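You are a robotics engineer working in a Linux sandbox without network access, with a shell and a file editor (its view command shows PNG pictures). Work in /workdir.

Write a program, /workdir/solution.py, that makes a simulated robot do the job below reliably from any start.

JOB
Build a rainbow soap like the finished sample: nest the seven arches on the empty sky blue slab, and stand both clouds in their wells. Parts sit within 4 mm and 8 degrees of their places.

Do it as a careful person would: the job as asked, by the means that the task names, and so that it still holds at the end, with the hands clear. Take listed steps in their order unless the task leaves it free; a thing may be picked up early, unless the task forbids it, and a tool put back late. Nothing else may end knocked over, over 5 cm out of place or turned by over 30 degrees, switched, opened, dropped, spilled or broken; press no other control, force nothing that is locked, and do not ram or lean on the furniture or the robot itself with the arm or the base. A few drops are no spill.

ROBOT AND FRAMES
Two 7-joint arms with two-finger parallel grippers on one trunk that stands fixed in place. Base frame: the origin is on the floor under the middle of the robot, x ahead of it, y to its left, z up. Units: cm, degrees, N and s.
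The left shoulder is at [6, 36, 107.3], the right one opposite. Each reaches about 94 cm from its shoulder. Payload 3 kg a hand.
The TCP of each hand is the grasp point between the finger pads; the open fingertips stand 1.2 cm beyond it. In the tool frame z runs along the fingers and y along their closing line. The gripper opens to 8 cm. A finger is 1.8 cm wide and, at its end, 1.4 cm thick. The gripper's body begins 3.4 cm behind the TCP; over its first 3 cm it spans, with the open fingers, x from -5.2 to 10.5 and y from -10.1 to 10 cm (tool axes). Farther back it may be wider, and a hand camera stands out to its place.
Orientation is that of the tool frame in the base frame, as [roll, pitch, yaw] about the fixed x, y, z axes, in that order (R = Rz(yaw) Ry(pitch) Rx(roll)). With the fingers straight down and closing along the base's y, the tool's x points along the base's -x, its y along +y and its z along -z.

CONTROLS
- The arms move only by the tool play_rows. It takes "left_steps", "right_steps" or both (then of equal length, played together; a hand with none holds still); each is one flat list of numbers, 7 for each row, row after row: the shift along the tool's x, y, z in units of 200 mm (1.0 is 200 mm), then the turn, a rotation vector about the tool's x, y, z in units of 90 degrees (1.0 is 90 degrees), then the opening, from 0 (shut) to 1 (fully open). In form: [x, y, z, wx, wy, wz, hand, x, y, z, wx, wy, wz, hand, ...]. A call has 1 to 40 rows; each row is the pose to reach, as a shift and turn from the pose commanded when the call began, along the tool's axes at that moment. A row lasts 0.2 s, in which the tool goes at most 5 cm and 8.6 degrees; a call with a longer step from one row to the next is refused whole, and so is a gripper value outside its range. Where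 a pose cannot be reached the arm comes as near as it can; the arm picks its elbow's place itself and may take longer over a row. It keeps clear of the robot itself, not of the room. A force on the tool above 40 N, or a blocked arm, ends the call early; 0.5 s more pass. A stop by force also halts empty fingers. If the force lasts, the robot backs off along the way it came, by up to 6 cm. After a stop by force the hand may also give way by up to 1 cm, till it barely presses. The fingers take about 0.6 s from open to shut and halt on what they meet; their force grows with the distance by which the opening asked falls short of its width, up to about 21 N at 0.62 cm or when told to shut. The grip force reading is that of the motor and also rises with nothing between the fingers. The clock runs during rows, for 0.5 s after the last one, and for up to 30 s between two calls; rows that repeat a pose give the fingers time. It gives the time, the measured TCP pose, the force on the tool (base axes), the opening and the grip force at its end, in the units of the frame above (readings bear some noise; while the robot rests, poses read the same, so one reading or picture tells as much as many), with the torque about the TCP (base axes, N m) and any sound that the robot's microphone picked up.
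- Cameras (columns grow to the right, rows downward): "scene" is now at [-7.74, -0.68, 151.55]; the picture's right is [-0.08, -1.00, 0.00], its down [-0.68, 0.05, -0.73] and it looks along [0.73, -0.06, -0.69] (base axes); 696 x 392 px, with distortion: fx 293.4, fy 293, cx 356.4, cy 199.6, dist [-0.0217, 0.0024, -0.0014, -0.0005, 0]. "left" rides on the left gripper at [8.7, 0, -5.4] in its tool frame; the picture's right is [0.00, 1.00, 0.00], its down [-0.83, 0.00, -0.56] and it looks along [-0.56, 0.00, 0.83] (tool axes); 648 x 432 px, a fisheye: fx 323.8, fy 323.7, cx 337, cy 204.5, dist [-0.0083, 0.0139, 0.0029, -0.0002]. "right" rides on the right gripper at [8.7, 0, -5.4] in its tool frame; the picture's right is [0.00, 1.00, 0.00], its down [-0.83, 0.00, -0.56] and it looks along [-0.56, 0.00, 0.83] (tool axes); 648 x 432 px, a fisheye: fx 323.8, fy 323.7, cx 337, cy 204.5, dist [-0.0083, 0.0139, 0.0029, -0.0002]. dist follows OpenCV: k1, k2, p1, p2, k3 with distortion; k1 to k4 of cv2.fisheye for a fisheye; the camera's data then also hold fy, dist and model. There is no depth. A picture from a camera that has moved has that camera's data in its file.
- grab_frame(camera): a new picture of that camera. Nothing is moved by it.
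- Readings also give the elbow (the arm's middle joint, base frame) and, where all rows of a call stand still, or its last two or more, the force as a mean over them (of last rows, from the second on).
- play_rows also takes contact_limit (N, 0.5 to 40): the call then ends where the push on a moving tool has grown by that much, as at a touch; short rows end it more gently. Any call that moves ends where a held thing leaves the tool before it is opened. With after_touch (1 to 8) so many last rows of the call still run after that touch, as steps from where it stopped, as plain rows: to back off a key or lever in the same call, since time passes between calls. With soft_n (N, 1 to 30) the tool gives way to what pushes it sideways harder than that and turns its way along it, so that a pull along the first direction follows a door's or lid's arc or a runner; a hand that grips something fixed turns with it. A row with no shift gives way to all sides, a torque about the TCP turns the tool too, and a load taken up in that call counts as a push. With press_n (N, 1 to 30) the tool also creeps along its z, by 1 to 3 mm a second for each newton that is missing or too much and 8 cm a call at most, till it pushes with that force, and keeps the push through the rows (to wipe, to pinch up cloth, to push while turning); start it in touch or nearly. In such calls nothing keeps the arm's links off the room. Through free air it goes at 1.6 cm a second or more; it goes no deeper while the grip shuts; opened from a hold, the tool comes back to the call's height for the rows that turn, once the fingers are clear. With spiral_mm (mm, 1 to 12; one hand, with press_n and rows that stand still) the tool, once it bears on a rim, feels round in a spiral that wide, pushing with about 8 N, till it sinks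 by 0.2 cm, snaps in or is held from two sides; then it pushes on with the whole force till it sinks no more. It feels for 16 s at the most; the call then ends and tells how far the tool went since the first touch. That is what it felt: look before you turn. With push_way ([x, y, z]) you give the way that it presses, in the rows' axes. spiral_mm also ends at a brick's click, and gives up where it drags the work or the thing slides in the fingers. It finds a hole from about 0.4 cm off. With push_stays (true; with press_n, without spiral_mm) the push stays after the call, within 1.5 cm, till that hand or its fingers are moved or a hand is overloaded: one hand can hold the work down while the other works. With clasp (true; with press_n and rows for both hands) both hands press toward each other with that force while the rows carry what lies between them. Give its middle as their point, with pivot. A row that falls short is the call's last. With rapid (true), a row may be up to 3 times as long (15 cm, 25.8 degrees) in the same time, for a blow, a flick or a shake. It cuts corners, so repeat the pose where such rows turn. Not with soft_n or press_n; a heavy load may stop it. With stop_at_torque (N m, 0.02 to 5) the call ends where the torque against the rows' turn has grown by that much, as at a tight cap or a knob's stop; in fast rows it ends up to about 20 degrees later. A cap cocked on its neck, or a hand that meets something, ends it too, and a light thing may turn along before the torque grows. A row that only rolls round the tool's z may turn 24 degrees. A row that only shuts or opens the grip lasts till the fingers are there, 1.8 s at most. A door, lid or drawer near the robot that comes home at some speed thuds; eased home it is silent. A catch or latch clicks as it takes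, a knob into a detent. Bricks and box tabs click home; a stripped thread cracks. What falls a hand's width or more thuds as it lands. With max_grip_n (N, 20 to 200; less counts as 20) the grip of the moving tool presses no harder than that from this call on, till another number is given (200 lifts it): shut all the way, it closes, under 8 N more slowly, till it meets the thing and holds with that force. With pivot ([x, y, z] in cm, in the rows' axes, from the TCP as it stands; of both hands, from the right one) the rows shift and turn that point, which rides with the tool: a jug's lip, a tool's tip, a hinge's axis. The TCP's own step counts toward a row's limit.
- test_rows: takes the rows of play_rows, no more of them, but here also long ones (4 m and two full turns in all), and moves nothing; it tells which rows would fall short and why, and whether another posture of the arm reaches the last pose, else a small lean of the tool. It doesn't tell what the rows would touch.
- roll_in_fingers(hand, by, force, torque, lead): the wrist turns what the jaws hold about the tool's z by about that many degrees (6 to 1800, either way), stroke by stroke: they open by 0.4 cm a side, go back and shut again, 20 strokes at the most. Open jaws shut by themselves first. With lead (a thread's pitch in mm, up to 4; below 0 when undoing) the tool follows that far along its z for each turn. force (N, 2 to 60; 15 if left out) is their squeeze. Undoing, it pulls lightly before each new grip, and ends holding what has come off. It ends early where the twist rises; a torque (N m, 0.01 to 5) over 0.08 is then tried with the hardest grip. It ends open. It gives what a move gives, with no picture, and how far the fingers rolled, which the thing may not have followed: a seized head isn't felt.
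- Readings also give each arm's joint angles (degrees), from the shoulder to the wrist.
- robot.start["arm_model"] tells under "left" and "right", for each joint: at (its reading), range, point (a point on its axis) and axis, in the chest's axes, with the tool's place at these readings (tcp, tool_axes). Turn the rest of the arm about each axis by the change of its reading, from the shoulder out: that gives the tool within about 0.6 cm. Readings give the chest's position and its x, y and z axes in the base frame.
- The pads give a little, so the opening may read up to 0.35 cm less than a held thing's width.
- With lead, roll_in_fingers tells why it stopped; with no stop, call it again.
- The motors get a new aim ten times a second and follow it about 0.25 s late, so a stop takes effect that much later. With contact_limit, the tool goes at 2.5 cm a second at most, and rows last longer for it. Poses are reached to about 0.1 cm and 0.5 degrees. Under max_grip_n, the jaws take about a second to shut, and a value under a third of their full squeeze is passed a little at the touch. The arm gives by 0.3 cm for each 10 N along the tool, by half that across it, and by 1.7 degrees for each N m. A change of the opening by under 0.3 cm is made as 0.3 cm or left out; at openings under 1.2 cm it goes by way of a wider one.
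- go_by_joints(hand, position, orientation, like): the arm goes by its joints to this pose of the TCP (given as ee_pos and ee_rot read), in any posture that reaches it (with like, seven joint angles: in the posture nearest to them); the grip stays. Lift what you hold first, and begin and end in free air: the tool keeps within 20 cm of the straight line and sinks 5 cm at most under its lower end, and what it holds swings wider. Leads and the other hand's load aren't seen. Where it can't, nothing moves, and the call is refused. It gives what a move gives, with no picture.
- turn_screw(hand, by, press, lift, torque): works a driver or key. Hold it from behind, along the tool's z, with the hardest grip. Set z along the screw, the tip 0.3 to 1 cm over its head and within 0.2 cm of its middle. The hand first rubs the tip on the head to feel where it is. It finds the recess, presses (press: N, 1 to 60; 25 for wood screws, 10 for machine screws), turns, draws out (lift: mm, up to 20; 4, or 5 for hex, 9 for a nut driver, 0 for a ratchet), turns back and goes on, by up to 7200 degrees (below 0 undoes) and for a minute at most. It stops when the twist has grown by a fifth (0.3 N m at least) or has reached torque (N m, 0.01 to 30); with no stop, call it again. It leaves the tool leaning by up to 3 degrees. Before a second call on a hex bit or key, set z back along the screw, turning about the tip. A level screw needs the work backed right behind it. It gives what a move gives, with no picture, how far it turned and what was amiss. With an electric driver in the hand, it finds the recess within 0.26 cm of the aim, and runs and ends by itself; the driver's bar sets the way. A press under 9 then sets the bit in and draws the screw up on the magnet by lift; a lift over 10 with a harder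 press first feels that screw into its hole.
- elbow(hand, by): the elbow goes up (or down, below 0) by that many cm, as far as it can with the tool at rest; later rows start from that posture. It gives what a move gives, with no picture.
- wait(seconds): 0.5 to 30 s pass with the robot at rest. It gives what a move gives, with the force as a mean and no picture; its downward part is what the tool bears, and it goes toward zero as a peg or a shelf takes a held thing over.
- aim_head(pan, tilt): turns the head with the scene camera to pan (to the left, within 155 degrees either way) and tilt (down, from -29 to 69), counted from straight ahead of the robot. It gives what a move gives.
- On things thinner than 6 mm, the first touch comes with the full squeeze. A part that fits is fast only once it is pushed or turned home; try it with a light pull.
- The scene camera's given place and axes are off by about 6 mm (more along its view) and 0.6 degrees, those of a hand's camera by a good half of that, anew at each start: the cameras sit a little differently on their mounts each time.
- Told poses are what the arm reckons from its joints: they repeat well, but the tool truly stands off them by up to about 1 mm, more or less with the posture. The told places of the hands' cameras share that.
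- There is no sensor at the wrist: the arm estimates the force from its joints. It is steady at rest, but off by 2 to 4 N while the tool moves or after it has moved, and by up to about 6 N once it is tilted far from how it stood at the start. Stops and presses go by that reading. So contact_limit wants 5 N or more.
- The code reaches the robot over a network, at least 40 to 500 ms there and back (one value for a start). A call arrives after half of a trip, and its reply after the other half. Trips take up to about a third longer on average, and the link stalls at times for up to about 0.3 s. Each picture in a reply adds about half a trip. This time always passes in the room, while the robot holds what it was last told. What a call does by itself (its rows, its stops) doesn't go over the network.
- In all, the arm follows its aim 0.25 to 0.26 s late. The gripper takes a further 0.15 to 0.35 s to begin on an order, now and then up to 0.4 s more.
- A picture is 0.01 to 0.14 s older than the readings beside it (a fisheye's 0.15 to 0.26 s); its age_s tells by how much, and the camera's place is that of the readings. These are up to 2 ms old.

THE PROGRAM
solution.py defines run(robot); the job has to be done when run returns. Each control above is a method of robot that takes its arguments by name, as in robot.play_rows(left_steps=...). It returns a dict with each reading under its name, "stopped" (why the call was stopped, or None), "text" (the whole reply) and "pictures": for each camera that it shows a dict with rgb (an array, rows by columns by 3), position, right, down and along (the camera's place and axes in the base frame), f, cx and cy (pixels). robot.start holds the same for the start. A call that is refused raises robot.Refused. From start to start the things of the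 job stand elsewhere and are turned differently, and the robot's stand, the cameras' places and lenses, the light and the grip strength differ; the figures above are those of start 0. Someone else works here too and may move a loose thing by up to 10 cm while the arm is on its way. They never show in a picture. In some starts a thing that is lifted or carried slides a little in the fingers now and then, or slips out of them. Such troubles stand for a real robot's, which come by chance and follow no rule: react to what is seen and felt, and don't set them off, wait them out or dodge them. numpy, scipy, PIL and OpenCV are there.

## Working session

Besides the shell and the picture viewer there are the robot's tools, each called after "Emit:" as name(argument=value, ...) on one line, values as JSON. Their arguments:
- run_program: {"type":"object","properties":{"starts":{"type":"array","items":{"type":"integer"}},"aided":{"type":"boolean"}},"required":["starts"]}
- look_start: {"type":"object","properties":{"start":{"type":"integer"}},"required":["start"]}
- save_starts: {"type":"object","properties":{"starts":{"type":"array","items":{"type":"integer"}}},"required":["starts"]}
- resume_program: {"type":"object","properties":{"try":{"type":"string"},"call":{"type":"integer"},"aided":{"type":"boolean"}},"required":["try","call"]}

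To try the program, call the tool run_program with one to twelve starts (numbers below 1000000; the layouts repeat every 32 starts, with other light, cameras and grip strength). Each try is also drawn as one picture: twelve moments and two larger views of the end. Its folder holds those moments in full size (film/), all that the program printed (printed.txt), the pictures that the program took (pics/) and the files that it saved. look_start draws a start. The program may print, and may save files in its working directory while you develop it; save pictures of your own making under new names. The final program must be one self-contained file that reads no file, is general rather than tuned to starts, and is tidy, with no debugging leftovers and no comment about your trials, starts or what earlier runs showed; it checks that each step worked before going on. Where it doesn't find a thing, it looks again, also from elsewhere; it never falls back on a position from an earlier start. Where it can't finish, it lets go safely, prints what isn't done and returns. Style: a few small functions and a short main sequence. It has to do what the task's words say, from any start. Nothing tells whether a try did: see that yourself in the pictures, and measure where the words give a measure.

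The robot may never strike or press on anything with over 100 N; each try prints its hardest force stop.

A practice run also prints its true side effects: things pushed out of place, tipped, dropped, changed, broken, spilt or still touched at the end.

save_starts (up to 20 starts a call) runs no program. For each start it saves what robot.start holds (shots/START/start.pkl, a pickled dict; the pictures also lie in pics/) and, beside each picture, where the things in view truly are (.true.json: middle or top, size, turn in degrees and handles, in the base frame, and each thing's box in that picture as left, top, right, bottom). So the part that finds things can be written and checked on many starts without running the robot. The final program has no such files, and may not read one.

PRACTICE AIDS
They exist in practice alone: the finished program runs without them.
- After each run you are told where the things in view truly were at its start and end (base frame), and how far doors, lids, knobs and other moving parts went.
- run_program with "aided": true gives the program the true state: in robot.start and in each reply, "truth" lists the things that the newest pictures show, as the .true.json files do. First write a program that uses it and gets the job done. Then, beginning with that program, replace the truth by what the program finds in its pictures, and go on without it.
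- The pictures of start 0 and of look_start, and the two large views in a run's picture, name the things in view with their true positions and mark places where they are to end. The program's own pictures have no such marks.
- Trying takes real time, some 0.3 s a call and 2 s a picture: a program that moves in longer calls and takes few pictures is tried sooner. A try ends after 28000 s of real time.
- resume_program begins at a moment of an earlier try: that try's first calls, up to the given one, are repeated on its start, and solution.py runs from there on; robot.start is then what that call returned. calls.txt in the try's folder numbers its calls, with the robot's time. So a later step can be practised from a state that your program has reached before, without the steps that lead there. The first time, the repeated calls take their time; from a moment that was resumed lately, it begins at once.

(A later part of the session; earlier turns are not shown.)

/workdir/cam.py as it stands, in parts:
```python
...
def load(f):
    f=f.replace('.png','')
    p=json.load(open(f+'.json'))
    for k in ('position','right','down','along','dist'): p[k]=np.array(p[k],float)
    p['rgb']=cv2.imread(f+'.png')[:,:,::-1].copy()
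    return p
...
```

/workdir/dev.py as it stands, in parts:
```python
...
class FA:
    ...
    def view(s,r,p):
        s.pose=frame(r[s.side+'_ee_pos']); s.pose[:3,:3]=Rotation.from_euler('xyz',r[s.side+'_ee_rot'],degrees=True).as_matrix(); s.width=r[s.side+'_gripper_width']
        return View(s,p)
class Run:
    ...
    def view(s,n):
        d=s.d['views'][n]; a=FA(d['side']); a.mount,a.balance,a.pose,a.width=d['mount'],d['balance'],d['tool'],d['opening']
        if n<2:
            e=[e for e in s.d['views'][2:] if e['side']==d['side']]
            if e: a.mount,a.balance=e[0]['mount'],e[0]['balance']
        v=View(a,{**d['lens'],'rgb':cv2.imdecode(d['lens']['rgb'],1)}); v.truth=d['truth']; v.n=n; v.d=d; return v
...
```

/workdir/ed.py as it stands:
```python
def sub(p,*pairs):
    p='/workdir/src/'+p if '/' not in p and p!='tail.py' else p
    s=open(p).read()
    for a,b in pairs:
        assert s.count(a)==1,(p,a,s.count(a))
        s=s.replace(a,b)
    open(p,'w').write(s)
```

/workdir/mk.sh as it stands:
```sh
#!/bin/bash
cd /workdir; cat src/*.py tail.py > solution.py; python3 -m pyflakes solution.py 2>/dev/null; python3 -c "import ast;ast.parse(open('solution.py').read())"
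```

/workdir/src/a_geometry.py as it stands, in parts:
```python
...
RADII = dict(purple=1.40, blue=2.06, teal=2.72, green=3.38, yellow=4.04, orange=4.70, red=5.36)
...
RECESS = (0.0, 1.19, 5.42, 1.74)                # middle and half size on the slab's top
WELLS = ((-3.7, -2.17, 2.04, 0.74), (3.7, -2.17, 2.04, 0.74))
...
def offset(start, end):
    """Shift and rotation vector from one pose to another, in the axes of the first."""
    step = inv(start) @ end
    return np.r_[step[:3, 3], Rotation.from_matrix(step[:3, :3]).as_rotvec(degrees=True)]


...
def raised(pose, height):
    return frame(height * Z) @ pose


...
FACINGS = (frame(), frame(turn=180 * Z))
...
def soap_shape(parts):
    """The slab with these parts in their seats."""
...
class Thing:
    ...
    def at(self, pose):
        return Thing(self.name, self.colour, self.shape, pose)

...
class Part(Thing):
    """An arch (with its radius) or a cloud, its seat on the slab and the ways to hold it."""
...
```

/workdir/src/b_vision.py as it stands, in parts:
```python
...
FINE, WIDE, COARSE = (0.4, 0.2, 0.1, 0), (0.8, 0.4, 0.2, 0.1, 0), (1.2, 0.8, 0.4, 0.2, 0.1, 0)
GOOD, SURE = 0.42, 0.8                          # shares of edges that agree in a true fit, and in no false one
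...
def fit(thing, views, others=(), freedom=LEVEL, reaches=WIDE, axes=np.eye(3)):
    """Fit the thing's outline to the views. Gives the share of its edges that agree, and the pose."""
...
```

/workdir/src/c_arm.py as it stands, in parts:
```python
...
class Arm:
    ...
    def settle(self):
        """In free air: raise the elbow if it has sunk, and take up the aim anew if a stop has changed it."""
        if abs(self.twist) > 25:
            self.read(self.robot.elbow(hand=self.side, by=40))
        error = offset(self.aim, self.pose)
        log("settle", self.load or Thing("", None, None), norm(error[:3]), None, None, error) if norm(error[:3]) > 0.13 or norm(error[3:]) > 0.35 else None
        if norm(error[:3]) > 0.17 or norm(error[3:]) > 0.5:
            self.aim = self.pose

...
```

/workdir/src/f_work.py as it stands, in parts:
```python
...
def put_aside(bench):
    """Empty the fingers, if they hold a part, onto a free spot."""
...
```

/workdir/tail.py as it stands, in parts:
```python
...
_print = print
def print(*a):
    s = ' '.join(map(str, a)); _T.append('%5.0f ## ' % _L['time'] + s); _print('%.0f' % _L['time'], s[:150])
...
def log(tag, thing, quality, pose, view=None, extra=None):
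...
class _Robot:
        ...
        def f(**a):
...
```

```bash
cd /workdir; cat src/f_work.py
```

```text
# ---------------------------------------------------------------- handling

def take(bench, part, route):
    """Pick the part up, measuring it from above and again just over it."""
    arm, grip = route.arm, route.grip
    part.pose, part.tries = part.pose @ route.start_facing, part.tries + 1
    arm.grip(grip.width + SPARE)
    bench.travel(arm, part.pose @ grip.pose)
    view = arm.look()
    locate(bench, part, view)
    check_neighbours(bench, view, part)
    if risk(bench, arm, part.pose @ grip.pose, arm.opening - 0.2, bench.others(part), 0.3) == np.inf:
        raise Trouble(f"the {part.name} needs another grip")
    clearance = part.points()[:, 2].max() + 1.2 - apply(part.pose @ grip.pose, TIP * Z)[2]
    arm.ease(bench.above(arm, part.pose @ grip.pose), raised(part.pose @ grip.pose, clearance))
    locate(bench, part, arm.look(), 0.28)
    arm.ease(raised(part.pose @ grip.pose, clearance - 0.8), part.pose @ grip.pose)
    arm.grip(0)
    if abs(arm.width - grip.width + 0.1) > 0.4:
        arm.grip(grip.width + SPARE)
        raise Trouble(f"the fingers missed the {part.name}")
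    off = offset(grip.pose, inv(part.pose) @ arm.pose) * (1, 0, 1, 0, 1, 0)     # the pads square the rest up
    arm.load, arm.held, arm.hold = part, inv(grip.pose @ frame(off[:3], off[3:])), grip
    log("taken", part, 0, arm.pose @ arm.held, None, (arm.side, arm.width))


def check_load(bench, arm, view):
    """Measure how far the part has slid in the fingers. A long slide must show clearly."""
    part, axes = arm.load, arm.pose[:3, :3]
    freedom = (0.5, 0.05, 0.5, 0.5, 0 if part.radius else 3, 0.5)
    quality, pose = best_of(fit(part, [view], bench.others(part), freedom, reaches, axes) for reaches in (FINE, COARSE))
    slid = (pose - part.pose)[:3, 3] @ axes * (1, 0, 1)
    log("load", part, quality, pose, view, np.r_[slid, offset(part.pose, pose)[3:]])
    if quality > np.interp(norm(slid), (0, 1), (GOOD, SURE)):
        arm.held = frame(slid) @ arm.held
        part.pose = arm.pose @ arm.held


def seat(bench, arm, facing):
    """Set the held part into its seat, let go and see that it sits."""
    part, slab = arm.load, bench.slab

    def tool(pose):
        return slab.pose @ pose @ facing @ inv(arm.held)

    def look():
        view = arm.look()
        check_load(bench, arm, view)
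        locate(bench, slab, view)
        return view

    bench.travel(arm, tool(part.seat))
    check_neighbours(bench, look(), part, slab)
    arm.ease(bench.above(arm, tool(part.seat)), tool(part.seat @ frame((0, 0 if part.radius else -0.3, 2.2))))
    look()
    path = [tool(pose) for pose in part.way_in(apply(inv(slab.pose), arm.shoulder))]
    arm.ease(path[0])
    arm.ease(*(pose for pose in path[1:] for _ in range(3)), step=0.3)
    log("seated", part, 0, part.pose, None, offset(path[-1], arm.pose))
    arm.let_go()
    view = arm.look()
    locate(bench, slab, view, 0.28)
    if not seen_in_seat(bench, part, [view]):
        review(bench)


def seen_in_seat(bench, part, views):
    """Measure a part that was put into its seat, and tell whether it sits well."""
    place, freedom = bench.slab.pose @ part.seat, (0.5, 0.5, 0.3, 5, 0 if part.radius else 3, 5)
    bench.mark(part, False)
    quality, pose = best_of(fit(part.at(place), views, bench.others(part), freedom, reaches, place[:3, :3])
                            for reaches in (FINE[1:], FINE, WIDE))
    log("verify", part, quality, pose, views[0], offset(place, pose))
    bench.mark(part, True)
    part.pose = pose if quality > GOOD else None
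    return part.sits(bench.slab)


def review(bench):
    """Look the soap over from three sides. The outermost arch can only sit well if those within it do."""
    placed, slab = bench.placed(), bench.slab
    if not placed:
        return
    views = bench.look_around(bench.free_arms(slab.middle())[-1], slab.middle())
    quality, slab.pose = best_of(fit(slab, views, bench.others(slab), LEVEL, reaches) for reaches in (WIDE, COARSE))
    log("review", slab, quality, slab.pose, views[1])
    if quality < GOOD:
        slab.lose()
        raise Trouble("the slab is not where it was")
    for part in placed[:len(RADII)][-1:] + placed[len(RADII):]:
        if not seen_in_seat(bench, part, views):
            bench.mark(part, False)
            part.was_lost = True
            raise Trouble(f"the {part.name} does not sit in its seat")


def set_down(bench, arm, goal):
    """Lower the held part to a goal on the table, or till it touches just short of that, and let go."""
    bench.travel(arm, goal @ arm.hold.tilt @ inv(arm.held))
    check_load(bench, arm, arm.look())
    tool = goal @ arm.hold.tilt @ inv(arm.held)
    arm.ease(bench.above(arm, tool), raised(tool, 3))
    arm.move(*(raised(tool, height) for height in (0.6, 0.4, 0.25, 0.15, 0.1, 0.05)), step=0.5, contact_limit=TOUCH)
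    arm.load.pose = goal
    arm.let_go()


def put_aside(bench):
    """Empty the fingers, if they hold a part, onto a free spot."""
    for arm in [arm for arm in bench.arms if arm.load]:
        part, holding = arm.load, [Route(0, arm, arm.hold, None, None)]
        goals = (spot @ rest for spot in free_spots(bench, part) for rest in (frame(), part.on_face))
        goal = next((goal @ route.goal_facing for goal in goals for route in routes(bench, part, holding, goal)), None)
        if goal is None:
            raise Trouble(f"there is no free spot for the {part.name}")
        set_down(bench, arm, goal)


def shift(bench, part, avoid=()):
    """Move the part to a free spot. Tells whether there was a way to do that."""
    for goal, route in shifts(bench, part, avoid):
        log("shift", part, 0, goal, None, (round(float(route.risk), 2), route.arm.side, round(route.grip.cost * 40)))
        take(bench, part, route)
        set_down(bench, route.arm, goal @ route.goal_facing)
        return True
    return False


def slide(bench, thing, way, tools, opening):
    """Slide a thing over the table with the fingertips."""
    arm, tool = safest_stroke(bench, thing, way, tools, opening)
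    log("slide", thing, 0, thing.pose, None, way)
    arm.grip(opening)
    bench.travel(arm, thing.pose @ tool)
    locate(bench, thing, arm.look())
    arm.ease(bench.above(arm, thing.pose @ tool), thing.pose @ tool)
    goal, thing.pose, play = frame(way) @ thing.pose, None, 0.1 * opening * way / norm(way)
    arm.ease(frame(way + play) @ arm.aim, step=0.4)
    arm.ease(frame(-0.4 * play) @ arm.aim, raised(arm.aim, 4))
    thing.pose = goal
    locate(bench, thing, arm.look())


def make_way(bench, part, avoid=()):
    """Shift the part. If it is hemmed in, shift a neighbour that is in the hand's way, or drag it clear."""
    if shift(bench, part, avoid):
        return
    loose = [other for other in bench.others(part) if other in bench.parts]
    hands = [Thing("hand", None, hand_shape(route.grip.width + SPARE), part.pose @ route.start_facing @ route.grip.pose)
             for route in holds(bench, part.pose, part.grips, bench.others(*bench.parts))]
    in_the_way = {hand: [other for other in loose if hand.gap([other]) < 0.2] for hand in hands}
    for hand in sorted(hands, key=lambda hand: len(in_the_way[hand]))[:3]:
        if any(shift(bench, other, [hand, *avoid]) for other in in_the_way[hand]):
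            return
    slide(bench, part, plan_drag(bench, part), presses(part), 0)


def pull_slab(bench):
    """Clear the way, hook two fingertips into the recess and draw the empty slab nearer."""
    pull, swept = plan_pull(bench)
    log("pull", bench.slab, 0, None, None, pull)
    for _ in range(15):
        in_the_way = [part for part in bench.others() if part in bench.parts and part.gap(swept) < 2.2]
        if not in_the_way:
            return slide(bench, bench.slab, pull, hooks(bench.slab), HOOK)
        make_way(bench, in_the_way[-1], swept)
    raise Trouble("the slab's way cannot be cleared")


def add(bench, part):
    """Bring one part to its seat, by way of a free spot if need be."""
    if part.pose is None:
        raise Trouble(f"the {part.name} was not found")
    for _ in range(5):
        ways = routes_to_seat(bench, part, part.pose)
        log("routes", part, len(ways), None, None, [(round(float(r.risk), 2), r.arm.side, round(r.grip.cost * 40)) for r in ways[:2]])
        if ways:
            route = choose(part, ways)
            take(bench, part, route)
            return seat(bench, route.arm, route.goal_facing)
        make_way(bench, part)
    raise Trouble(f"there is no way to bring the {part.name} to its seat")


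def clear_slab(bench):
    """Take off the slab whatever has fallen on it, unless it is the next part and fell into its seat."""
    waiting = [part for part in bench.parts if not part.placed]
    for part in waiting[::-1]:
        if part.pose is None and part.was_lost:
            raise Trouble(f"the {part.name} was not found")
        if part is waiting[0] and part.sits(bench.slab):
            bench.mark(part, True)
        elif part.pose is not None and bench.slab.covers(part.points() * (1, 1, 0) + bench.table * Z).any():
            make_way(bench, part, [bench.slab])


def build(bench):
    """Take stock, add whatever is still lacking, and look the result over."""
    survey(bench)
    put_aside(bench)
    clear_slab(bench)
    review(bench)
    if not bench.placed() and not within_reach(bench, bench.slab.pose, 1):
        pull_slab(bench)
    for part in bench.parts:
        if not part.placed:
            add(bench, part)
    review(bench)


def leave(bench):
    """Put down what is still held, clear the hands and tell what is not done."""
    with suppress(Trouble):
        put_aside(bench)
    for arm in bench.arms:
        with suppress(Trouble):
            bench.park(arm)
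    for part in bench.parts:
        if not part.placed:
            print(f"Not done: the {part.name} is not in its place.")


def run(robot):
    bench = Bench(robot)
    for _ in range(ATTEMPTS):
        try:
            build(bench)
            break
        except (Trouble, robot.Refused) as trouble:
            print(f"Trouble: {trouble}.")
    leave(bench)
```

```bash
cd /workdir; cat tail.py; cat dev.py; cat sv.py; ls runs | tail -20
```

```text
# ================= development only
import pickle as _pickle, time as _time
_L = dict(views=[], log=[], truth=[], t0=_time.process_time(), time=0)
_T = []
_print = print
def print(*a):
    s = ' '.join(map(str, a)); _T.append('%5.0f ## ' % _L['time'] + s); _print('%.0f' % _L['time'], s[:150])
def _f(a): return '[' + ' '.join('%.2f' % v for v in a) + ']'
def log(tag, thing, quality, pose, view=None, extra=None):
    s = '%5.0f %s %s q%.2f' % (_L['time'], tag, thing.name, quality)
    if pose is not None:
        c = apply(pose, np.array([0, 0, 1.1 if thing.name == 'slab' else thing.shape.middle[2]])); y = np.degrees(np.arctan2(pose[1, 0], pose[0, 0]))
        s += ' %s %.1f' % (_f(pose[:3, 3]), y)
        key = dict(slab='slab', sample='finished', cloud='cloud').get(thing.name, thing.colour + ' soap arch')
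        T = [t for t in _L['truth'] if key in t['name']]
        if T and tag != 'seated':
            t = min(T, key=lambda t: norm(t['centre'] - c))
            s += ' err %s %.1f tilt %s' % (_f(c - t['centre']), (y - t['yaw'] + 90) % 180 - 90, t['tilt'])
    if extra is not None: s += ' ' + (_f(extra) if isinstance(extra, np.ndarray) else str(extra))
    if view is not None: s += ' v%d' % view.n
    _T.append(s)
    _L['log'].append((tag, thing.name, quality, pose, getattr(view, 'n', None)))
class _Robot:
    def __init__(s, r): s.r = r; s.start = r.start; s.Refused = r.Refused
    def __getattr__(s, k):
        def f(**a):
            r = getattr(s.r, k)(**a)
            if r.get('truth') and k == 'grab_frame':
                names = {t['name'] for t in r['truth']}
                _L['truth'] = [t for t in _L['truth'] if t['name'] not in names] + r['truth']
            _L['time'] = r.get('time', _L['time'])
            if k == 'play_rows':
                for sd in ('left', 'right'):
                    _L[sd] = r[sd + '_joint angles']; _L['elbow'] = min(_L.get('elbow', 999), r[sd + '_elbow'][2])
                side = 'left' if 'left_steps' in a else 'right'; _L['force'] = np.array(r[side + '_ft_force'])
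                if 'contact_limit' in a and norm(_L['force']) > 6: _T.append('%5.0f force %s' % (_L['time'], _f(_L['force'])))
            if r.get('stopped'): print('   STOP', r['stopped'][:75], _f(_L['force']))
            for line in r.get('text', '').split('\n'):
                if k != 'elbow' and ('sound' in line or 'reach' in line): print('   TEXT', line[:200])
            return r
        return f
_look = Arm.look
def _look2(arm):
    v = _look(arm); v.n = len(_L['views'])
    _L['views'].append(dict(side=arm.side, tool=v.tool, opening=v.opening, mount=arm.mount, balance=arm.balance, truth=_L['truth'], held=arm.held if arm.load else None, load=arm.load and arm.load.name,
                            lens={k: (cv2.imencode('.png', x)[1] if k == 'rgb' else x) for k, x in v.lens.items()}))
    return v
Arm.look = _look2
_run = run
def run(robot):
    try:
        _run(_Robot(robot))
    finally:
        print('cpu', round(_time.process_time() - _L['t0']), 'elbow', _L.get('elbow'), [round(a) for sd in ('left', 'right') for a in _L.get(sd, [])])
        open('log.txt', 'w').write('\n'.join(_T) + '\n')
        _pickle.dump(dict(views=_L['views'], log=_L['log']), open('log.pkl', 'wb'))
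import pickle,glob,sys,json
def log(*a,**k): pass
exec(''.join(open(f).read() for f in sorted(glob.glob('/workdir/src/*.py'))))
np.set_printoptions(precision=2,suppress=True,linewidth=200)
NOM=frame((8.66,0,-5.39))@np.block([[Rotation.from_euler('xyz',[-34.2,0,90],degrees=True).as_matrix(),np.zeros((3,1))],[np.zeros((1,3)),1]])
class FA:
    def __init__(s,side='right'): s.mount=NOM.copy(); s.balance=np.ones(3); s.side=side; s.load=None
    def view(s,r,p):
        s.pose=frame(r[s.side+'_ee_pos']); s.pose[:3,:3]=Rotation.from_euler('xyz',r[s.side+'_ee_rot'],degrees=True).as_matrix(); s.width=r[s.side+'_gripper_width']
        return View(s,p)
class Run:
    def __init__(s,d): s.d=pickle.load(open(f'/workdir/runs/{d}/log.pkl','rb'))
    def view(s,n):
        d=s.d['views'][n]; a=FA(d['side']); a.mount,a.balance,a.pose,a.width=d['mount'],d['balance'],d['tool'],d['opening']
        if n<2:
            e=[e for e in s.d['views'][2:] if e['side']==d['side']]
            if e: a.mount,a.balance=e[0]['mount'],e[0]['balance']
        v=View(a,{**d['lens'],'rgb':cv2.imdecode(d['lens']['rgb'],1)}); v.truth=d['truth']; v.n=n; v.d=d; return v
    def things(s,n):
        return [mk(name,pose) for tag,name,q,pose,k in s.d['log'] if k==n and pose is not None]
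def mk(name,pose=None):
    t=Thing('slab','sky',slab_shape()) if name=='slab' else Part('white',WELLS[0]) if name=='cloud' else Part(name.split()[0],RECESS)
    t.pose=pose; return t
def draw(view,things,others=(),reach=0.1,k=2):
    im=cv2.resize(view.lens['rgb'][:,:,::-1].copy(),None,fx=k,fy=k,interpolation=cv2.INTER_CUBIC)
    for t in things:
        o=Outline(view,t,[x for x in others if x is not t],reach)
        if not len(o.points): continue
        m=o.misfit(t.pose)*o.reach/3
        for p,e,s in zip(view.project(apply(t.pose,o.points)),m,o.sure):
            cv2.circle(im,tuple(np.int32(((p+.5)*k-.5)*16)),20,(255,255,255) if not s else (0,255,0) if abs(e)<.75 else (0,255,255) if abs(e)<1.5 else (255,0,255),-1,cv2.LINE_AA,4)
    if hasattr(view,'n'): cv2.putText(im,str(view.n),(5,20),0,.7,(255,255,255),2)
    return im
def grid(ims,cols,f='/workdir/v/a.png'):
    ims=list(ims)
    while len(ims)%cols: ims.append(ims[0]*0)
    cv2.imwrite(f,np.vstack([np.hstack(ims[i:i+cols]) for i in range(0,len(ims),cols)]))
def yaw(p): return np.degrees(np.arctan2(p[1,0],p[0,0]))
# usage: sv.py cols scale run:n,n,n run:n ...
from dev import *
ims=[]
for a in sys.argv[3:]:
    d,ns=a.split(':'); r=Run(d)
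    for n in eval(f'[{ns}]'):
        T=r.things(n); ims.append(draw(r.view(n),T,T,k=float(sys.argv[2])))
grid(ims,int(sys.argv[1]))
027_start10
027_start11
028_start13
029_start10
030_start2
030_start3
031_start4
031_start5
032_start11
032_start12
033_start14
033_start15
034_start20
034_start32
034_start33
034_start35
034_start36
034_start39
034_start45
034_start6
```

```bash
cd /workdir; cat > ev_seat.py <<'EOF'
from dev import *
import os
runs=[d for d in sorted(os.listdir('runs')) if d[:3] in sys.argv[1].split(',')]
def sits(part,slab,pose):
    errors = [offset(slab @ part.seat @ facing, pose) for facing in FACINGS]
    return any(e[2] < (0.12 if part.radius else .25) and norm(e[:2]) < 0.35 and norm(e[3:]) < 6 for e in errors)
out=[]
for d in runs:
    r=Run(d); L=r.d['log']; slab=None
    for i,(tag,name,q,pose,n) in enumerate(L):
        if name=='slab' and tag=='locate': slab=pose; sn=n
        if tag=='verify' and sn==n:
            v=r.view(n)
            parts=[Part(c,RECESS) for c in RADII]+[Part('white',w) for w in WELLS]
            if name=='cloud':
                k=7+int((inv(slab)@pose)[0,3]>0)
            else: k=list(RADII).index(name.split()[0])
            part=parts[k]
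            row=[]
            for tilt in (5,2):
              for dz in (0,-0.3):
                s=raised(slab,dz)
                S=Thing('slab','sky',soap_shape(parts[:k]),slab)
                place=s@part.seat
                fits=[fit(part.at(place),[v],[S],(0.5,0.5,0.3,tilt,0 if part.radius else min(3,tilt),tilt),re,place[:3,:3]) for re in (FINE[1:],FINE,WIDE)]
                row.append([(round(float(q),2),bool(sits(part,s,p)),offset(place,p)) for q,p in fits])
            out.append((d,name,n,row))
pickle.dump(out,open('ev_seat.pkl','wb'))
for j,lab in enumerate(['5 true','5 high','2 true','2 high']):
    for bonus in (0,0.05,0.1):
        ok=[max(row[j],key=lambda f:f[0]+bonus*f[1]) for d,name,n,row in out]
        print(lab,bonus,sum(f[1] and f[0]>GOOD for f in ok),len(ok))
for d,name,n,row in out:
    for j in (0,2):
        if not all(f[1] for f in row[j]): print(d,name,n,j,[(f[0],f[1]) for f in row[j]])
EOF
time python3 ev_seat.py 030,031,032,033,034
```

```text
5 true 0 138 140
5 true 0.05 138 140
5 true 0.1 138 140
5 high 0 1 140
5 high 0.05 1 140
5 high 0.1 1 140
2 true 0 139 140
2 true 0.05 139 140
2 true 0.1 139 140
2 high 0 1 140
2 high 0.05 1 140
2 high 0.1 1 140
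034_start20 purple arch 20 0 [(0.69, True), (0.83, False), (0.85, False)]
034_start33 red arch 67 0 [(0.93, False), (0.92, False), (0.93, False)]
034_start33 red arch 67 2 [(0.93, False), (0.91, False), (0.92, False)]
real	1m26.787s
user	1m24.372s
sys	0m0.525s
```

```bash
cd /workdir; python3 - <<'EOF'
import pickle,numpy as np
np.set_printoptions(precision=2,suppress=True,linewidth=200)
out=pickle.load(open('ev_seat.pkl','rb'))
for d,name,n,row in out:
    if not all(f[1] for f in row[2]) or any(f[1] for f in row[3]): print(d,name,n,row[2],row[3])
E=np.array([max(row[2],key=lambda f:f[0])[2] for d,name,n,row in out if name!='cloud'])
print(E.mean(0),E.std(0),np.abs(E).max(0))
E=np.array([max(row[2],key=lambda f:f[0])[2] for d,name,n,row in out if name=='cloud'])
print(E.mean(0),E.std(0),np.abs(E).max(0))
EOF
grep -n "red arch" runs/034_start33/log.txt
```

```text
032_start11 cloud 175 [(1.0, True, array([-0.04,  0.01, -0.03, -0.1 , -0.37, -0.3 ])), (1.0, True, array([-0.04,  0.02, -0.02, -0.2 , -0.43, -0.33])), (1.0, True, array([-0.04,  0.01, -0.02, -0.2 , -0.42, -0.23]))] [(1.0, True, array([-0.03, -0.  ,  0.25,  0.2 , -0.56, -0.28])), (1.0, False, array([-0.03,  0.  ,  0.25,  0.17, -0.56, -0.25])), (1.0, True, array([-0.03, -0.  ,  0.25,  0.22, -0.45, -0.33]))]
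034_start33 red arch 67 [(0.93, False, array([-1.21,  0.07, -0.08, -0.1 ,  0.  ,  0.08])), (0.91, False, array([-1.22,  0.06, -0.07, -0.19, -0.  ,  0.08])), (0.92, False, array([-1.22,  0.06, -0.07, -0.19, -0.  ,  0.09]))] [(0.93, False, array([-1.2 ,  0.05,  0.23, -0.3 ,  0.  , -0.04])), (0.91, False, array([-1.22,  0.07,  0.23, -0.16, -0.  ,  0.11])), (0.92, False, array([-1.21,  0.06,  0.23, -0.18, -0.  ,  0.09]))]
034_start35 cloud 55 [(0.99, True, array([-0.1 , -0.08,  0.13,  0.27, -0.1 , -0.21])), (1.0, True, array([-0.1 , -0.08,  0.13,  0.31, -0.13, -0.15])), (0.99, True, array([-0.1 , -0.09,  0.13,  0.27, -0.12, -0.19]))] [(0.26, True, array([-0.05, -0.1 ,  0.18,  0.45, -2.07, -2.3 ])), (0.99, False, array([-0.1 , -0.08,  0.43,  0.29, -0.07, -0.21])), (0.99, False, array([-0.1 , -0.08,  0.43,  0.29, -0.1 , -0.1 ]))]
[-0.03  0.04 -0.05  0.06 -0.   -0.01] [0.12 0.03 0.05 0.3  0.   0.29] [1.21 0.11 0.16 1.12 0.01 0.86]
[-0.01 -0.07  0.08 -0.02 -0.13 -0.36] [0.04 0.08 0.05 0.47 0.35 0.61] [0.1  0.24 0.17 1.2  1.   1.6 ]
5:    6 search red arch q0.69 [67.48 21.35 76.11] 91.1 err [-0.22 0.05 0.09] 0.1 tilt 0 []
103:  368 routes red arch q9.00 [(1.6, 'left', 15), (1.69, 'left', 22)]
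104:  381 locate red arch q0.94 [67.65 21.37 76.02] -88.8 err [-0.05 0.07 -0.00] 0.2 tilt 0 v49
105:  384 locate red arch q0.90 [67.68 21.35 76.02] -88.7 err [-0.02 0.05 -0.00] 0.3 tilt 0 v50
106:  388 taken red arch q0.00 [67.60 21.35 76.02] -88.8 err [-0.10 0.05 -0.00] 0.2 tilt 0 ('left', 3.35)
108:  390 ## Trouble: the red arch slipped out of the fingers.
110:  430 seek red arch q0.65 [68.03 22.14 75.94] 97.3 err [0.01 -0.55 -0.14] 0.3 tilt 0 (np.float64(0.85),) v58
115:  459 routes red arch q8.00 [(1.6, 'left', 15), (1.69, 'left', 22)]
117:  472 locate red arch q0.84 [68.01 22.14 75.94] -83.0 err [-0.01 -0.55 -0.14] -0.0 tilt 0 v63
118:  474 locate red arch q0.83 [68.02 22.13 75.94] -83.1 err [0.00 -0.56 -0.14] -0.1 tilt 0 v64
119:  479 taken red arch q0.00 [67.99 22.12 75.95] -83.3 err [-0.03 -0.56 -0.14] -0.3 tilt 0 ('left', 3.35)
120:  483 load red arch q0.81 [77.67 -3.30 83.86] -88.1 err [-0.03 -0.71 0.04] -0.1 tilt 13 [-0.06 0.00 -0.01 0.04 -0.00 0.15] v65
122:  486 load red arch q0.81 [77.76 -3.34 79.64] -88.1 err [-0.04 -0.65 0.02] -0.1 tilt 13 [-0.01 0.00 0.01 0.02 -0.00 0.16] v66
124:  496 seated red arch q0.00 [77.67 -3.18 77.60] -88.3 [-0.01 -0.01 -0.21 -0.20 -0.02 0.00]
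126:  500 verify red arch q0.93 [77.57 -2.09 77.34] -88.2 err [-0.02 -0.09 -0.08] -0.2 tilt 0 [-1.21 0.06 -0.07 -0.21 -0.00 0.10] v67
127:  500 ## Trouble: the red arch does not sit in its seat.
128:  508 shift red arch q0.00 [67.00 -0.00 76.02] 90.0 err [-10.60 2.00 -1.40] -2.0 tilt 0 (0.67, 'right', 8)
130:  522 locate red arch q0.96 [77.51 -1.86 77.34] 91.8 err [-0.08 0.14 -0.08] -0.2 tilt 0 v70
132:  524 locate red arch q0.98 [77.52 -1.96 77.34] 91.8 err [-0.07 0.04 -0.08] -0.2 tilt 0 v71
133:  528 taken red arch q0.00 [77.50 -1.96 77.34] 91.7 err [-0.08 0.04 -0.08] -0.3 tilt 0 ('right', 3.38)
134:  531 settle red arch q0.09 [0.08 -0.02 0.02 -0.17 0.50 0.20]
135:  531 load red arch q0.88 [67.01 -0.21 83.35] 89.7 err [-0.08 0.11 -0.07] -0.3 tilt 3 [0.13 -0.00 0.37 -0.16 0.00 -0.09] v72
159:  642 routes red arch q11.00 [(1.29, 'right', 0), (1.36, 'right', 8)]
161:  647 locate red arch q0.93 [66.96 0.14 76.02] 90.3 err [-0.04 0.04 -0.00] 0.3 tilt 0 v89
162:  650 locate red arch q0.95 [66.95 0.13 76.02] 90.4 err [-0.05 0.03 -0.00] 0.4 tilt 0 v90
163:  654 taken red arch q0.00 [66.96 0.13 76.02] 90.1 err [-0.03 0.03 0.00] 0.1 tilt 0 ('right', 3.35)
164:  656 settle red arch q0.12 [0.09 -0.03 0.07 -0.37 0.20 0.22]
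165:  656 load red arch q0.88 [77.27 -1.94 83.61] 92.2 err [-0.03 0.17 -0.11] 0.2 tilt 0 [-0.05 -0.00 0.08 -0.20 0.00 0.14] v91
167:  660 load red arch q0.85 [77.30 -2.10 79.59] 92.2 err [-0.08 0.11 -0.03] 0.2 tilt 0 [0.01 -0.00 -0.02 -0.05 -0.00 0.18] v92
169:  670 seated red arch q0.00 [77.16 -2.17 77.37] 92.2 [0.11 -0.02 0.00 0.01 0.00 0.05]
171:  673 verify red arch q0.98 [77.08 -2.16 77.32] -87.5 err [-0.11 0.14 -0.10] 0.5 tilt 0 [0.01 0.00 -0.09 -0.33 0.00 0.05] v93
197:  768 verify red arch q0.96 [76.91 -2.20 77.31] -88.3 err [-0.10 0.10 -0.11] -0.3 tilt 0 [0.02 0.03 -0.10 0.22 0.00 -0.38] v104
```

```bash
cd /workdir; cat ed.py; python3 - <<'EOF'
from ed import sub
sub('src/f_work.py',"(0.5, 0.5, 0.3, 5, 0 if part.radius else 3, 5)","(0.5, 0.5, 0.3, 2, 0 if part.radius else 2, 2)")
sub('src/f_work.py',"""    with suppress(Trouble):
        put_aside(bench)
    for arm in bench.arms:
        with suppress(Trouble):""","""    with suppress(Exception):
        put_aside(bench)
    for arm in bench.arms:
        with suppress(Exception):""")
sub('src/f_work.py',"except (Trouble, robot.Refused) as trouble:","except Exception as trouble:")
sub('src/c_arm.py',"""        log("settle", self.load or Thing("", None, None), norm(error[:3]), None, None, error) if norm(error[:3]) > 0.13 or norm(error[3:]) > 0.35 else None
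""","")
sub('tail.py',"""def print(*a):
""","""def print(*a):
    import sys, traceback
    if sys.exc_info()[0] not in (None, Trouble): _print('UNEXPECTED', traceback.format_exc()[-900:])
""")
EOF
./mk.sh
```

```text
def sub(p,*pairs):
    p='/workdir/src/'+p if '/' not in p and p!='tail.py' else p
    s=open(p).read()
    for a,b in pairs:
        assert s.count(a)==1,(p,a,s.count(a))
        s=s.replace(a,b)
    open(p,'w').write(s)
Traceback (most recent call last):
  File "<stdin>", line 2, in <module>
  File "/workdir/ed.py", line 4, in sub
    for a,b in pairs:
        ^^^
ValueError: too many values to unpack (expected 2)
```

Emit:
run_program(starts=[20,33,52,34,37,38,40,41], aided=true)

```text
start 20: the program ran to its end; ended at 2090 s after 717 calls; force stops 0; side effects: none; picture: runs/035_start20/film.png
truly, at the start (base frame, cm): sky blue soap slab middle [79.7, -0.5, 77.1], turned -83.0 degrees; purple soap arch middle [83.5, -18.5, 76.7], turned 175.0 degrees; blue soap arch middle [74.1, 36.3, 77.0], turned -78.0 degrees; teal soap arch middle [76.9, -14.5, 77.4], turned -47.0 degrees; green soap arch middle [63.6, 7.3, 77.7], turned -99.0 degrees; yellow soap arch middle [65.0, -18.8, 78.0], turned -99.0 degrees; orange soap arch middle [67.5, -4.0, 78.4], turned -83.0 degrees; red soap arch middle [64.3, 20.6, 78.7], turned 88.0 degrees; soap cloud middle [72.7, 9.2, 77.3], turned 180.0 degrees; soap cloud middle [69.7, 13.4, 77.3], turned 140.0 degrees; sample sign middle [71.2, 24.3, 77.1], turned -64.0 degrees; finished rainbow soap middle [80.6, 22.8, 79.4], turned -90.0 degrees; soap base cube middle [88.9, -11.0, 77.8], turned 5.0 degrees
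truly, at the end (base frame, cm): sky blue soap slab middle [75.8, 1.0, 77.1], turned -82.0 degrees; purple soap arch middle [77.0, 1.2, 78.1], turned 98.0 degrees; blue soap arch middle [77.1, 1.1, 78.4], turned -82.0 degrees; teal soap arch middle [77.1, 1.1, 78.8], turned -82.0 degrees; green soap arch middle [77.1, 1.1, 79.1], turned -82.0 degrees; yellow soap arch middle [77.1, 1.1, 79.4], turned -82.0 degrees; orange soap arch middle [77.1, 1.1, 79.8], turned -82.0 degrees; red soap arch middle [77.0, 1.2, 80.1], turned 98.0 degrees; soap cloud middle [73.2, 4.3, 78.7], turned 98.0 degrees; soap cloud middle [74.2, -3.0, 78.7], turned -82.0 degrees
88 Trouble: the cloud is not where it was.
196    TEXT right hand out of reach, approached as far as the arm can: row 13 (row 13: the arm is stretched; short by 0.4 cm and 6.0 degrees)
218    TEXT right hand out of reach, approached as far as the arm can: row 6 (row 6: the arm is stretched; short by 0.4 cm and 3.0 degrees)
589    STOP stopped in row 3 (left hand): the held thing left the tool; the commanded p [1.70 0.40 0.20]
589 Trouble: the cloud slipped out of the fingers.
698 Trouble: the cloud was not found.
812 Trouble: the cloud was not found.
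928 Trouble: the cloud was not found.
1043 Trouble: the cloud was not found.
1158 Trouble: the cloud was not found.
1273 Trouble: the cloud was not found.
1390 Trouble: the cloud was not found.
1510 Trouble: the cloud was not found.
1624 Trouble: the cloud was not found.
1739 Trouble: the cloud was not found.
1858 Trouble: the cloud was not found.
1972 Trouble: the cloud was not found.
2090 cpu 774 elbow 103.9 [18, -33, -22, 145, -13, 66, 5, -15, -31, 8, 145, 4, 65, -10]

start 33: the program ran to its end; ended at 717 s after 324 calls; force stops 0; side effects: none; picture: runs/035_start33/film.png
truly, at the start (base frame, cm): sky blue soap slab middle [79.2, -2.7, 77.1], turned -90.0 degrees; purple soap arch middle [71.2, -5.6, 76.7], turned -164.0 degrees; blue soap arch middle [72.9, 9.4, 77.0], turned 96.0 degrees; teal soap arch middle [76.1, -13.9, 77.4], turned -85.0 degrees; green soap arch middle [63.1, 8.6, 77.7], turned -96.0 degrees; yellow soap arch middle [63.7, -18.3, 78.0], turned -134.0 degrees; orange soap arch middle [64.0, -5.0, 78.4], turned 114.0 degrees; red soap arch middle [67.7, 21.3, 78.7], turned -89.0 degrees; soap cloud middle [63.5, 22.2, 77.3], turned -93.0 degrees; soap cloud middle [72.1, 3.7, 77.3], turned 135.0 degrees; sample sign middle [73.2, 19.6, 77.1], turned -88.0 degrees; finished rainbow soap middle [80.2, 20.2, 79.4], turned -90.0 degrees
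truly, at the end (base frame, cm): sky blue soap slab middle [76.2, -3.5, 77.1], turned -87.0 degrees; purple soap arch middle [77.4, -3.5, 78.1], turned -87.0 degrees; blue soap arch middle [77.4, -3.5, 78.4], turned 93.0 degrees; teal soap arch middle [77.4, -3.5, 78.8], turned -87.0 degrees; green soap arch middle [77.3, -3.5, 79.1], turned -88.0 degrees; yellow soap arch middle [77.4, -3.5, 79.4], turned -87.0 degrees; orange soap arch middle [77.3, -3.4, 79.8], turned 93.0 degrees; red soap arch middle [77.4, -3.4, 80.1], turned -87.0 degrees; soap cloud middle [73.8, 0.1, 78.7], turned -88.0 degrees; soap cloud middle [74.2, -7.3, 78.7], turned -87.0 degrees
221 Trouble: the blue arch is not where it was.
414    STOP stopped in row 5 (right hand): the held thing left the tool; the commanded  [0.60 2.00 0.70]
414 Trouble: the green arch slipped out of the fingers.
717 cpu 80 elbow 109.4 [2, -31, -7, 146, -4, 65, -3, -11, -30, 4, 145, 2, 65, -8]

start 52: the program ran to its end; ended at 671 s after 313 calls; force stops 0; side effects: none; picture: runs/035_start52/film.png
truly, at the start (base frame, cm): sky blue soap slab middle [79.7, -0.5, 77.1], turned -83.0 degrees; purple soap arch middle [83.5, -18.5, 76.7], turned 175.0 degrees; blue soap arch middle [74.1, 36.3, 77.0], turned -78.0 degrees; teal soap arch middle [76.9, -14.5, 77.4], turned -47.0 degrees; green soap arch middle [63.6, 7.3, 77.7], turned -99.0 degrees; yellow soap arch middle [65.0, -18.8, 78.0], turned -99.0 degrees; orange soap arch middle [67.5, -4.0, 78.4], turned -83.0 degrees; red soap arch middle [64.3, 20.6, 78.7], turned 88.0 degrees; soap cloud middle [72.7, 9.2, 77.3], turned 180.0 degrees; soap cloud middle [69.7, 13.4, 77.3], turned 140.0 degrees; sample sign middle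 [71.2, 24.3, 77.1], turned -64.0 degrees; finished rainbow soap middle [80.6, 22.8, 79.4], turned -90.0 degrees; soap base cube middle [88.9, -11.0, 77.8], turned 5.0 degrees; soap base cube middle [90.0, -6.1, 77.8], turned -28.0 degrees; soap base cube middle [92.9, -10.3, 77.8], turned 33.0 degrees
truly, at the end (base frame, cm): sky blue soap slab middle [75.9, 1.2, 77.1], turned -84.0 degrees; purple soap arch middle [77.2, 1.3, 78.1], turned 97.0 degrees; blue soap arch middle [77.1, 1.3, 78.4], turned -84.0 degrees; teal soap arch middle [77.1, 1.3, 78.8], turned -84.0 degrees; green soap arch middle [77.2, 1.3, 79.1], turned -83.0 degrees; yellow soap arch middle [77.1, 1.3, 79.4], turned -84.0 degrees; orange soap arch middle [77.2, 1.3, 79.8], turned -83.0 degrees; red soap arch middle [77.1, 1.3, 80.1], turned 97.0 degrees; soap cloud middle [73.4, 4.6, 78.7], turned -83.0 degrees; soap cloud middle [74.2, -2.8, 78.7], turned -83.0 degrees
136    TEXT right hand out of reach, approached as far as the arm can: row 13 (row 13: the arm is stretched; short by 0.4 cm and 4.0 degrees)
147 Trouble: the teal arch has been moved.
198    TEXT right hand out of reach, approached as far as the arm can: row 18 (row 18: the arm is stretched; short by 0.8 cm and 7.0 degrees)
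218    TEXT right hand out of reach, approached as far as the arm can: row 6 (row 6: the arm is stretched; short by 0.4 cm and 3.0 degrees)
345    STOP stopped in row 5 (right hand): the held thing left the tool; the commanded  [-0.90 0.50 -1.20]
345 Trouble: the teal arch slipped out of the fingers.
671 cpu 72 elbow 104.1 [34, -38, -35, 144, -22, 69, 13, 19, -33, -22, 145, -13, 67, 5]

start 34: the program ran to its end; ended at 456 s after 219 calls; force stops 0; side effects: none; picture: runs/035_start34/film.png
truly, at the start (base frame, cm): sky blue soap slab middle [79.3, -10.3, 77.1], turned -78.0 degrees; purple soap arch middle [81.2, -26.3, 76.7], turned 68.0 degrees; blue soap arch middle [71.9, 1.4, 77.0], turned -86.0 degrees; teal soap arch middle [72.9, -26.8, 77.4], turned 159.0 degrees; green soap arch middle [64.3, -0.3, 77.7], turned -90.0 degrees; yellow soap arch middle [65.1, -28.7, 78.0], turned -111.0 degrees; orange soap arch middle [63.6, -13.9, 78.4], turned 104.0 degrees; red soap arch middle [65.4, 12.8, 78.7], turned -121.0 degrees; soap cloud middle [59.7, -3.1, 77.3], turned 73.0 degrees; soap cloud middle [71.0, -18.3, 77.3], turned -58.0 degrees; sample sign middle [73.0, 11.5, 77.1], turned -90.0 degrees; finished rainbow soap middle [79.2, 9.5, 79.4], turned -90.0 degrees; pouring jug middle [97.5, 27.0, 83.2], turned -155.0 degrees
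truly, at the end (base frame, cm): sky blue soap slab middle [78.0, -10.9, 77.1], turned -77.0 degrees; purple soap arch middle [79.1, -10.7, 78.1], turned 103.0 degrees; blue soap arch middle [79.1, -10.7, 78.4], turned -77.0 degrees; teal soap arch middle [79.1, -10.6, 78.8], turned -77.0 degrees; green soap arch middle [79.2, -10.6, 79.1], turned 103.0 degrees; yellow soap arch middle [79.1, -10.6, 79.4], turned -77.0 degrees; orange soap arch middle [79.2, -10.6, 79.8], turned -77.0 degrees; red soap arch middle [79.2, -10.6, 80.1], turned 103.0 degrees; soap cloud middle [75.1, -7.8, 78.7], turned -77.0 degrees; soap cloud middle [76.7, -14.9, 78.7], turned -77.0 degrees
228 Trouble: the orange arch is not where it was.
456 cpu 65 elbow 110.89 [-2, -30, -3, 145, -2, 65, -4, 5, -31, -10, 146, -5, 65, -1]

start 37: the program ran to its end; ended at 399 s after 183 calls; force stops 0; side effects: none; picture: runs/035_start37/film.png
truly, at the start (base frame, cm): sky blue soap slab middle [79.2, -8.5, 77.1], turned -85.0 degrees; purple soap arch middle [81.1, -20.6, 76.7], turned -106.0 degrees; blue soap arch middle [72.2, 3.3, 77.0], turned -111.0 degrees; teal soap arch middle [72.5, -25.4, 77.4], turned 127.0 degrees; green soap arch middle [63.4, 3.7, 77.7], turned -94.0 degrees; yellow soap arch middle [65.0, -26.5, 78.0], turned -98.0 degrees; orange soap arch middle [64.5, -14.6, 78.4], turned 84.0 degrees; red soap arch middle [62.5, 15.8, 78.7], turned -93.0 degrees; soap cloud middle [72.3, -18.6, 77.3], turned -14.0 degrees; soap cloud middle [65.8, -3.5, 77.3], turned 61.0 degrees; sample sign middle [69.3, 13.4, 77.1], turned -92.0 degrees; finished rainbow soap middle [80.3, 10.5, 79.4], turned -92.0 degrees
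truly, at the end (base frame, cm): sky blue soap slab middle [77.8, -8.7, 77.1], turned -85.0 degrees; purple soap arch middle [79.0, -8.6, 78.1], turned -85.0 degrees; blue soap arch middle [79.0, -8.6, 78.4], turned 95.0 degrees; teal soap arch middle [79.1, -8.6, 78.8], turned 95.0 degrees; green soap arch middle [79.1, -8.6, 79.1], turned -85.0 degrees; yellow soap arch middle [79.1, -8.6, 79.4], turned -85.0 degrees; orange soap arch middle [79.1, -8.6, 79.8], turned 95.0 degrees; red soap arch middle [79.0, -8.7, 80.1], turned -85.0 degrees; soap cloud middle [76.1, -12.6, 78.7], turned -85.0 degrees; soap cloud middle [75.3, -5.2, 78.7], turned 96.0 degrees
398 cpu 43 elbow 109.6 [18, -33, -21, 145, -12, 66, 5, -1, -31, -5, 146, -2, 65, -4]

start 38: the program ran to its end; ended at 955 s after 426 calls; force stops 0; side effects: none; picture: runs/035_start38/film.png
truly, at the start (base frame, cm): sky blue soap slab middle [78.5, -4.0, 77.1], turned 91.0 degrees; purple soap arch middle [68.5, -0.5, 76.7], turned -161.0 degrees; blue soap arch middle [72.5, 6.8, 77.0], turned -78.0 degrees; teal soap arch middle [74.5, -17.8, 77.4], turned 165.0 degrees; green soap arch middle [63.8, 6.7, 77.7], turned 10.0 degrees; yellow soap arch middle [64.3, -16.8, 78.0], turned -119.0 degrees; orange soap arch middle [63.0, -5.3, 78.4], turned -93.0 degrees; red soap arch middle [66.1, 22.8, 78.7], turned -84.0 degrees; soap cloud middle [69.9, -6.4, 77.3], turned -80.0 degrees; soap cloud middle [80.7, -19.3, 77.3], turned 64.0 degrees; sample sign middle [72.1, 17.5, 77.1], turned -93.0 degrees; finished rainbow soap middle [79.5, 17.9, 79.4], turned -88.0 degrees
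truly, at the end (base frame, cm): sky blue soap slab middle [66.0, -9.0, 77.1], turned 90.0 degrees; purple soap arch middle [64.7, -9.0, 78.1], turned 90.0 degrees; blue soap arch middle [64.7, -9.0, 78.4], turned -90.0 degrees; teal soap arch middle [64.8, -9.1, 78.8], turned -90.0 degrees; green soap arch middle [64.8, -9.0, 79.1], turned -90.0 degrees; yellow soap arch middle [64.8, -9.0, 79.4], turned -90.0 degrees; orange soap arch middle [64.7, -9.0, 79.8], turned 90.0 degrees; red soap arch middle [64.7, -9.1, 80.1], turned -90.0 degrees; soap cloud middle [68.2, -12.7, 78.7], turned -90.0 degrees; soap cloud middle [68.1, -5.4, 78.7], turned -90.0 degrees
375    STOP stopped in row 4 (right hand): the held thing left the tool; the commanded  [-0.70 2.00 -1.10]
375 Trouble: the green arch slipped out of the fingers.
519    STOP stopped in row 5 (left hand): the held thing left the tool; the commanded p [-0.30 0.70 -0.80]
519 Trouble: the orange arch slipped out of the fingers.
668    STOP stopped in row 4 (left hand): the held thing left the tool; the commanded p [-1.60 0.30 0.30]
668 Trouble: the red arch slipped out of the fingers.
789 Trouble: the cloud is not where it was.
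955 cpu 150 elbow 112.41 [12, -32, -16, 145, -9, 66, 2, -12, -30, 6, 145, 3, 65, -9]

start 40: the program ran to its end; ended at 2237 s after 766 calls; force stops 1, the hardest at 40 N; side effects: none; picture: runs/035_start40/film.png
truly, at the start (base frame, cm): sky blue soap slab middle [78.6, -10.2, 77.1], turned -180.0 degrees; purple soap arch middle [68.7, -22.4, 76.7], turned 47.0 degrees; blue soap arch middle [66.1, -4.3, 77.0], turned -105.0 degrees; teal soap arch middle [69.6, -30.6, 77.4], turned -133.0 degrees; green soap arch middle [61.1, 3.0, 77.7], turned 170.0 degrees; yellow soap arch middle [58.5, -30.5, 78.0], turned -83.0 degrees; orange soap arch middle [58.1, -16.9, 78.4], turned -101.0 degrees; red soap arch middle [63.6, 19.6, 78.7], turned -20.0 degrees; soap cloud middle [75.3, -20.5, 77.3], turned -121.0 degrees; soap cloud middle [67.6, -16.2, 77.3], turned 41.0 degrees; sample sign middle [68.0, 6.5, 77.1], turned -90.0 degrees; finished rainbow soap middle [75.1, 6.6, 79.4], turned -92.0 degrees; soap base cube middle [83.9, -26.0, 77.8], turned 5.0 degrees
truly, at the end (base frame, cm): sky blue soap slab middle [73.3, -12.3, 77.1], turned 179.0 degrees; purple soap arch middle [73.2, -13.5, 78.1], turned -1.0 degrees; blue soap arch middle [73.3, -13.5, 78.4], turned 180.0 degrees; teal soap arch middle [73.2, -13.5, 78.8], turned 179.0 degrees; green soap arch middle [73.2, -13.5, 79.1], turned 179.0 degrees; yellow soap arch middle [73.3, -13.5, 79.4], turned 179.0 degrees; orange soap arch middle [73.3, -13.5, 79.8], turned 180.0 degrees; red soap arch middle [73.2, -13.5, 80.1], turned -1.0 degrees; soap cloud middle [60.3, -13.0, 77.3], turned -18.0 degrees; soap cloud middle [63.1, -22.1, 77.4], turned -90.0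 degrees
97    STOP stopped in row 7 (right hand): the held thing left the tool; the commanded  [-0.20 0.70 0.00]
97 Trouble: the blue arch slipped out of the fingers.
288    STOP stopped in row 6 (right hand): the held thing left the tool; the commanded  [0.90 -0.30 -1.00]
288 Trouble: the teal arch slipped out of the fingers.
470    STOP stopped in row 16 (right hand): the held thing left the tool; the commanded [-0.80 0.20 -1.20]
470 Trouble: the orange arch slipped out of the fingers.
611    TEXT right hand out of reach, approached as far as the arm can: row 13 (row 13: the arm is stretched; short by 0.3 cm and 1.0 degrees)
611 Trouble: the right hand was stopped on its way.
671    STOP stopped in row 5 (right hand): the held thing left the tool; the commanded  [-1.20 0.40 -0.10]
671 Trouble: the cloud slipped out of the fingers.
800    STOP stopped in row 8 (right hand): the force on the tool changed by as much as  [-1.20 2.20 6.30]
800 Trouble: the right hand was stopped on its way.
949    STOP stopped in row 12 (right hand): the force on the tool passed its limit at 4 [0.10 -0.10 -0.40]
949 Trouble: the right hand was stopped on its way.
993 Trouble: the cloud is not where it was.
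1102 Trouble: the cloud is not where it was.
1233 Trouble: the cloud is not where it was.
1354    STOP stopped in row 12 (right hand): the force on the tool changed by as much as [0.00 1.20 1.70]
1354 Trouble: the right hand was stopped on its way.
1398 Trouble: the cloud is not where it was.
1506 Trouble: the cloud is not where it was.
1616 Trouble: the cloud is not where it was.
1725 Trouble: the cloud is not where it was.
1850 Trouble: the cloud is not where it was.
1959 Trouble: the cloud is not where it was.
2069 Trouble: the cloud is not where it was.
2193    STOP stopped in row 13 (right hand): the force on the tool changed by as much as [-0.40 0.80 0.60]
2193 Trouble: the right hand was stopped on its way.
2232    STOP stopped in row 12 (right hand): the force on the tool changed by as much as [-0.80 0.30 1.60]
2232 Trouble: the right hand was stopped on its way.
2237 Not done: the cloud is not in its place.
2237 Not done: the cloud is not in its place.
2237 cpu 667 elbow 103.09 [4, -31, -9, 145, -5, 66, -2, -2, -31, -4, 146, -2, 65, -4]

start 41: the program ran to its end; ended at 541 s after 240 calls; force stops 0; side effects: none; picture: runs/035_start41/film.png
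truly, at the start (base frame, cm): sky blue soap slab middle [74.1, -9.6, 77.1], turned -147.0 degrees; purple soap arch middle [65.3, -16.4, 76.7], turned 28.0 degrees; blue soap arch middle [77.3, 3.0, 77.0], turned -30.0 degrees; teal soap arch middle [59.9, -22.6, 77.4], turned -70.0 degrees; green soap arch middle [77.5, 14.6, 77.7], turned -38.0 degrees; yellow soap arch middle [49.7, -11.4, 78.0], turned -126.0 degrees; orange soap arch middle [59.4, -3.3, 78.4], turned -117.0 degrees; red soap arch middle [94.5, 22.0, 78.7], turned -22.0 degrees; soap cloud middle [68.6, 2.7, 77.3], turned -156.0 degrees; soap cloud middle [64.3, -6.8, 77.3], turned -144.0 degrees; soap base cube middle [72.8, -24.7, 77.8], turned -40.0 degrees; soap base cube middle [76.1, -27.0, 77.8], turned -12.0 degrees; soap base cube middle [77.0, -22.0, 77.8], turned -73.0 degrees; soap cube tub middle [78.8, -26.5, 78.2], turned -42.0 degrees; soap base cube middle [80.5, -27.0, 77.8], turned -33.0 degrees
truly, at the end (base frame, cm): sky blue soap slab middle [73.2, -8.8, 77.1], turned -146.0 degrees; purple soap arch middle [73.9, -9.8, 78.1], turned 33.0 degrees; blue soap arch middle [74.0, -9.8, 78.4], turned 33.0 degrees; teal soap arch middle [74.0, -9.7, 78.8], turned -146.0 degrees; green soap arch middle [74.0, -9.8, 79.1], turned 34.0 degrees; yellow soap arch middle [74.0, -9.8, 79.4], turned -146.0 degrees; orange soap arch middle [73.9, -9.8, 79.8], turned -146.0 degrees; red soap arch middle [73.9, -9.8, 80.1], turned 34.0 degrees; soap cloud middle [69.0, -9.0, 78.7], turned -146.0 degrees; soap cloud middle [75.1, -5.0, 78.7], turned -147.0 degrees
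152 Trouble: the teal arch is not where it was.
362 Trouble: the red arch needs another grip.
541 cpu 61 elbow 107.71 [19, -33, -22, 145, -13, 66, 5, -20, -31, 12, 145, 7, 66, -12]
```

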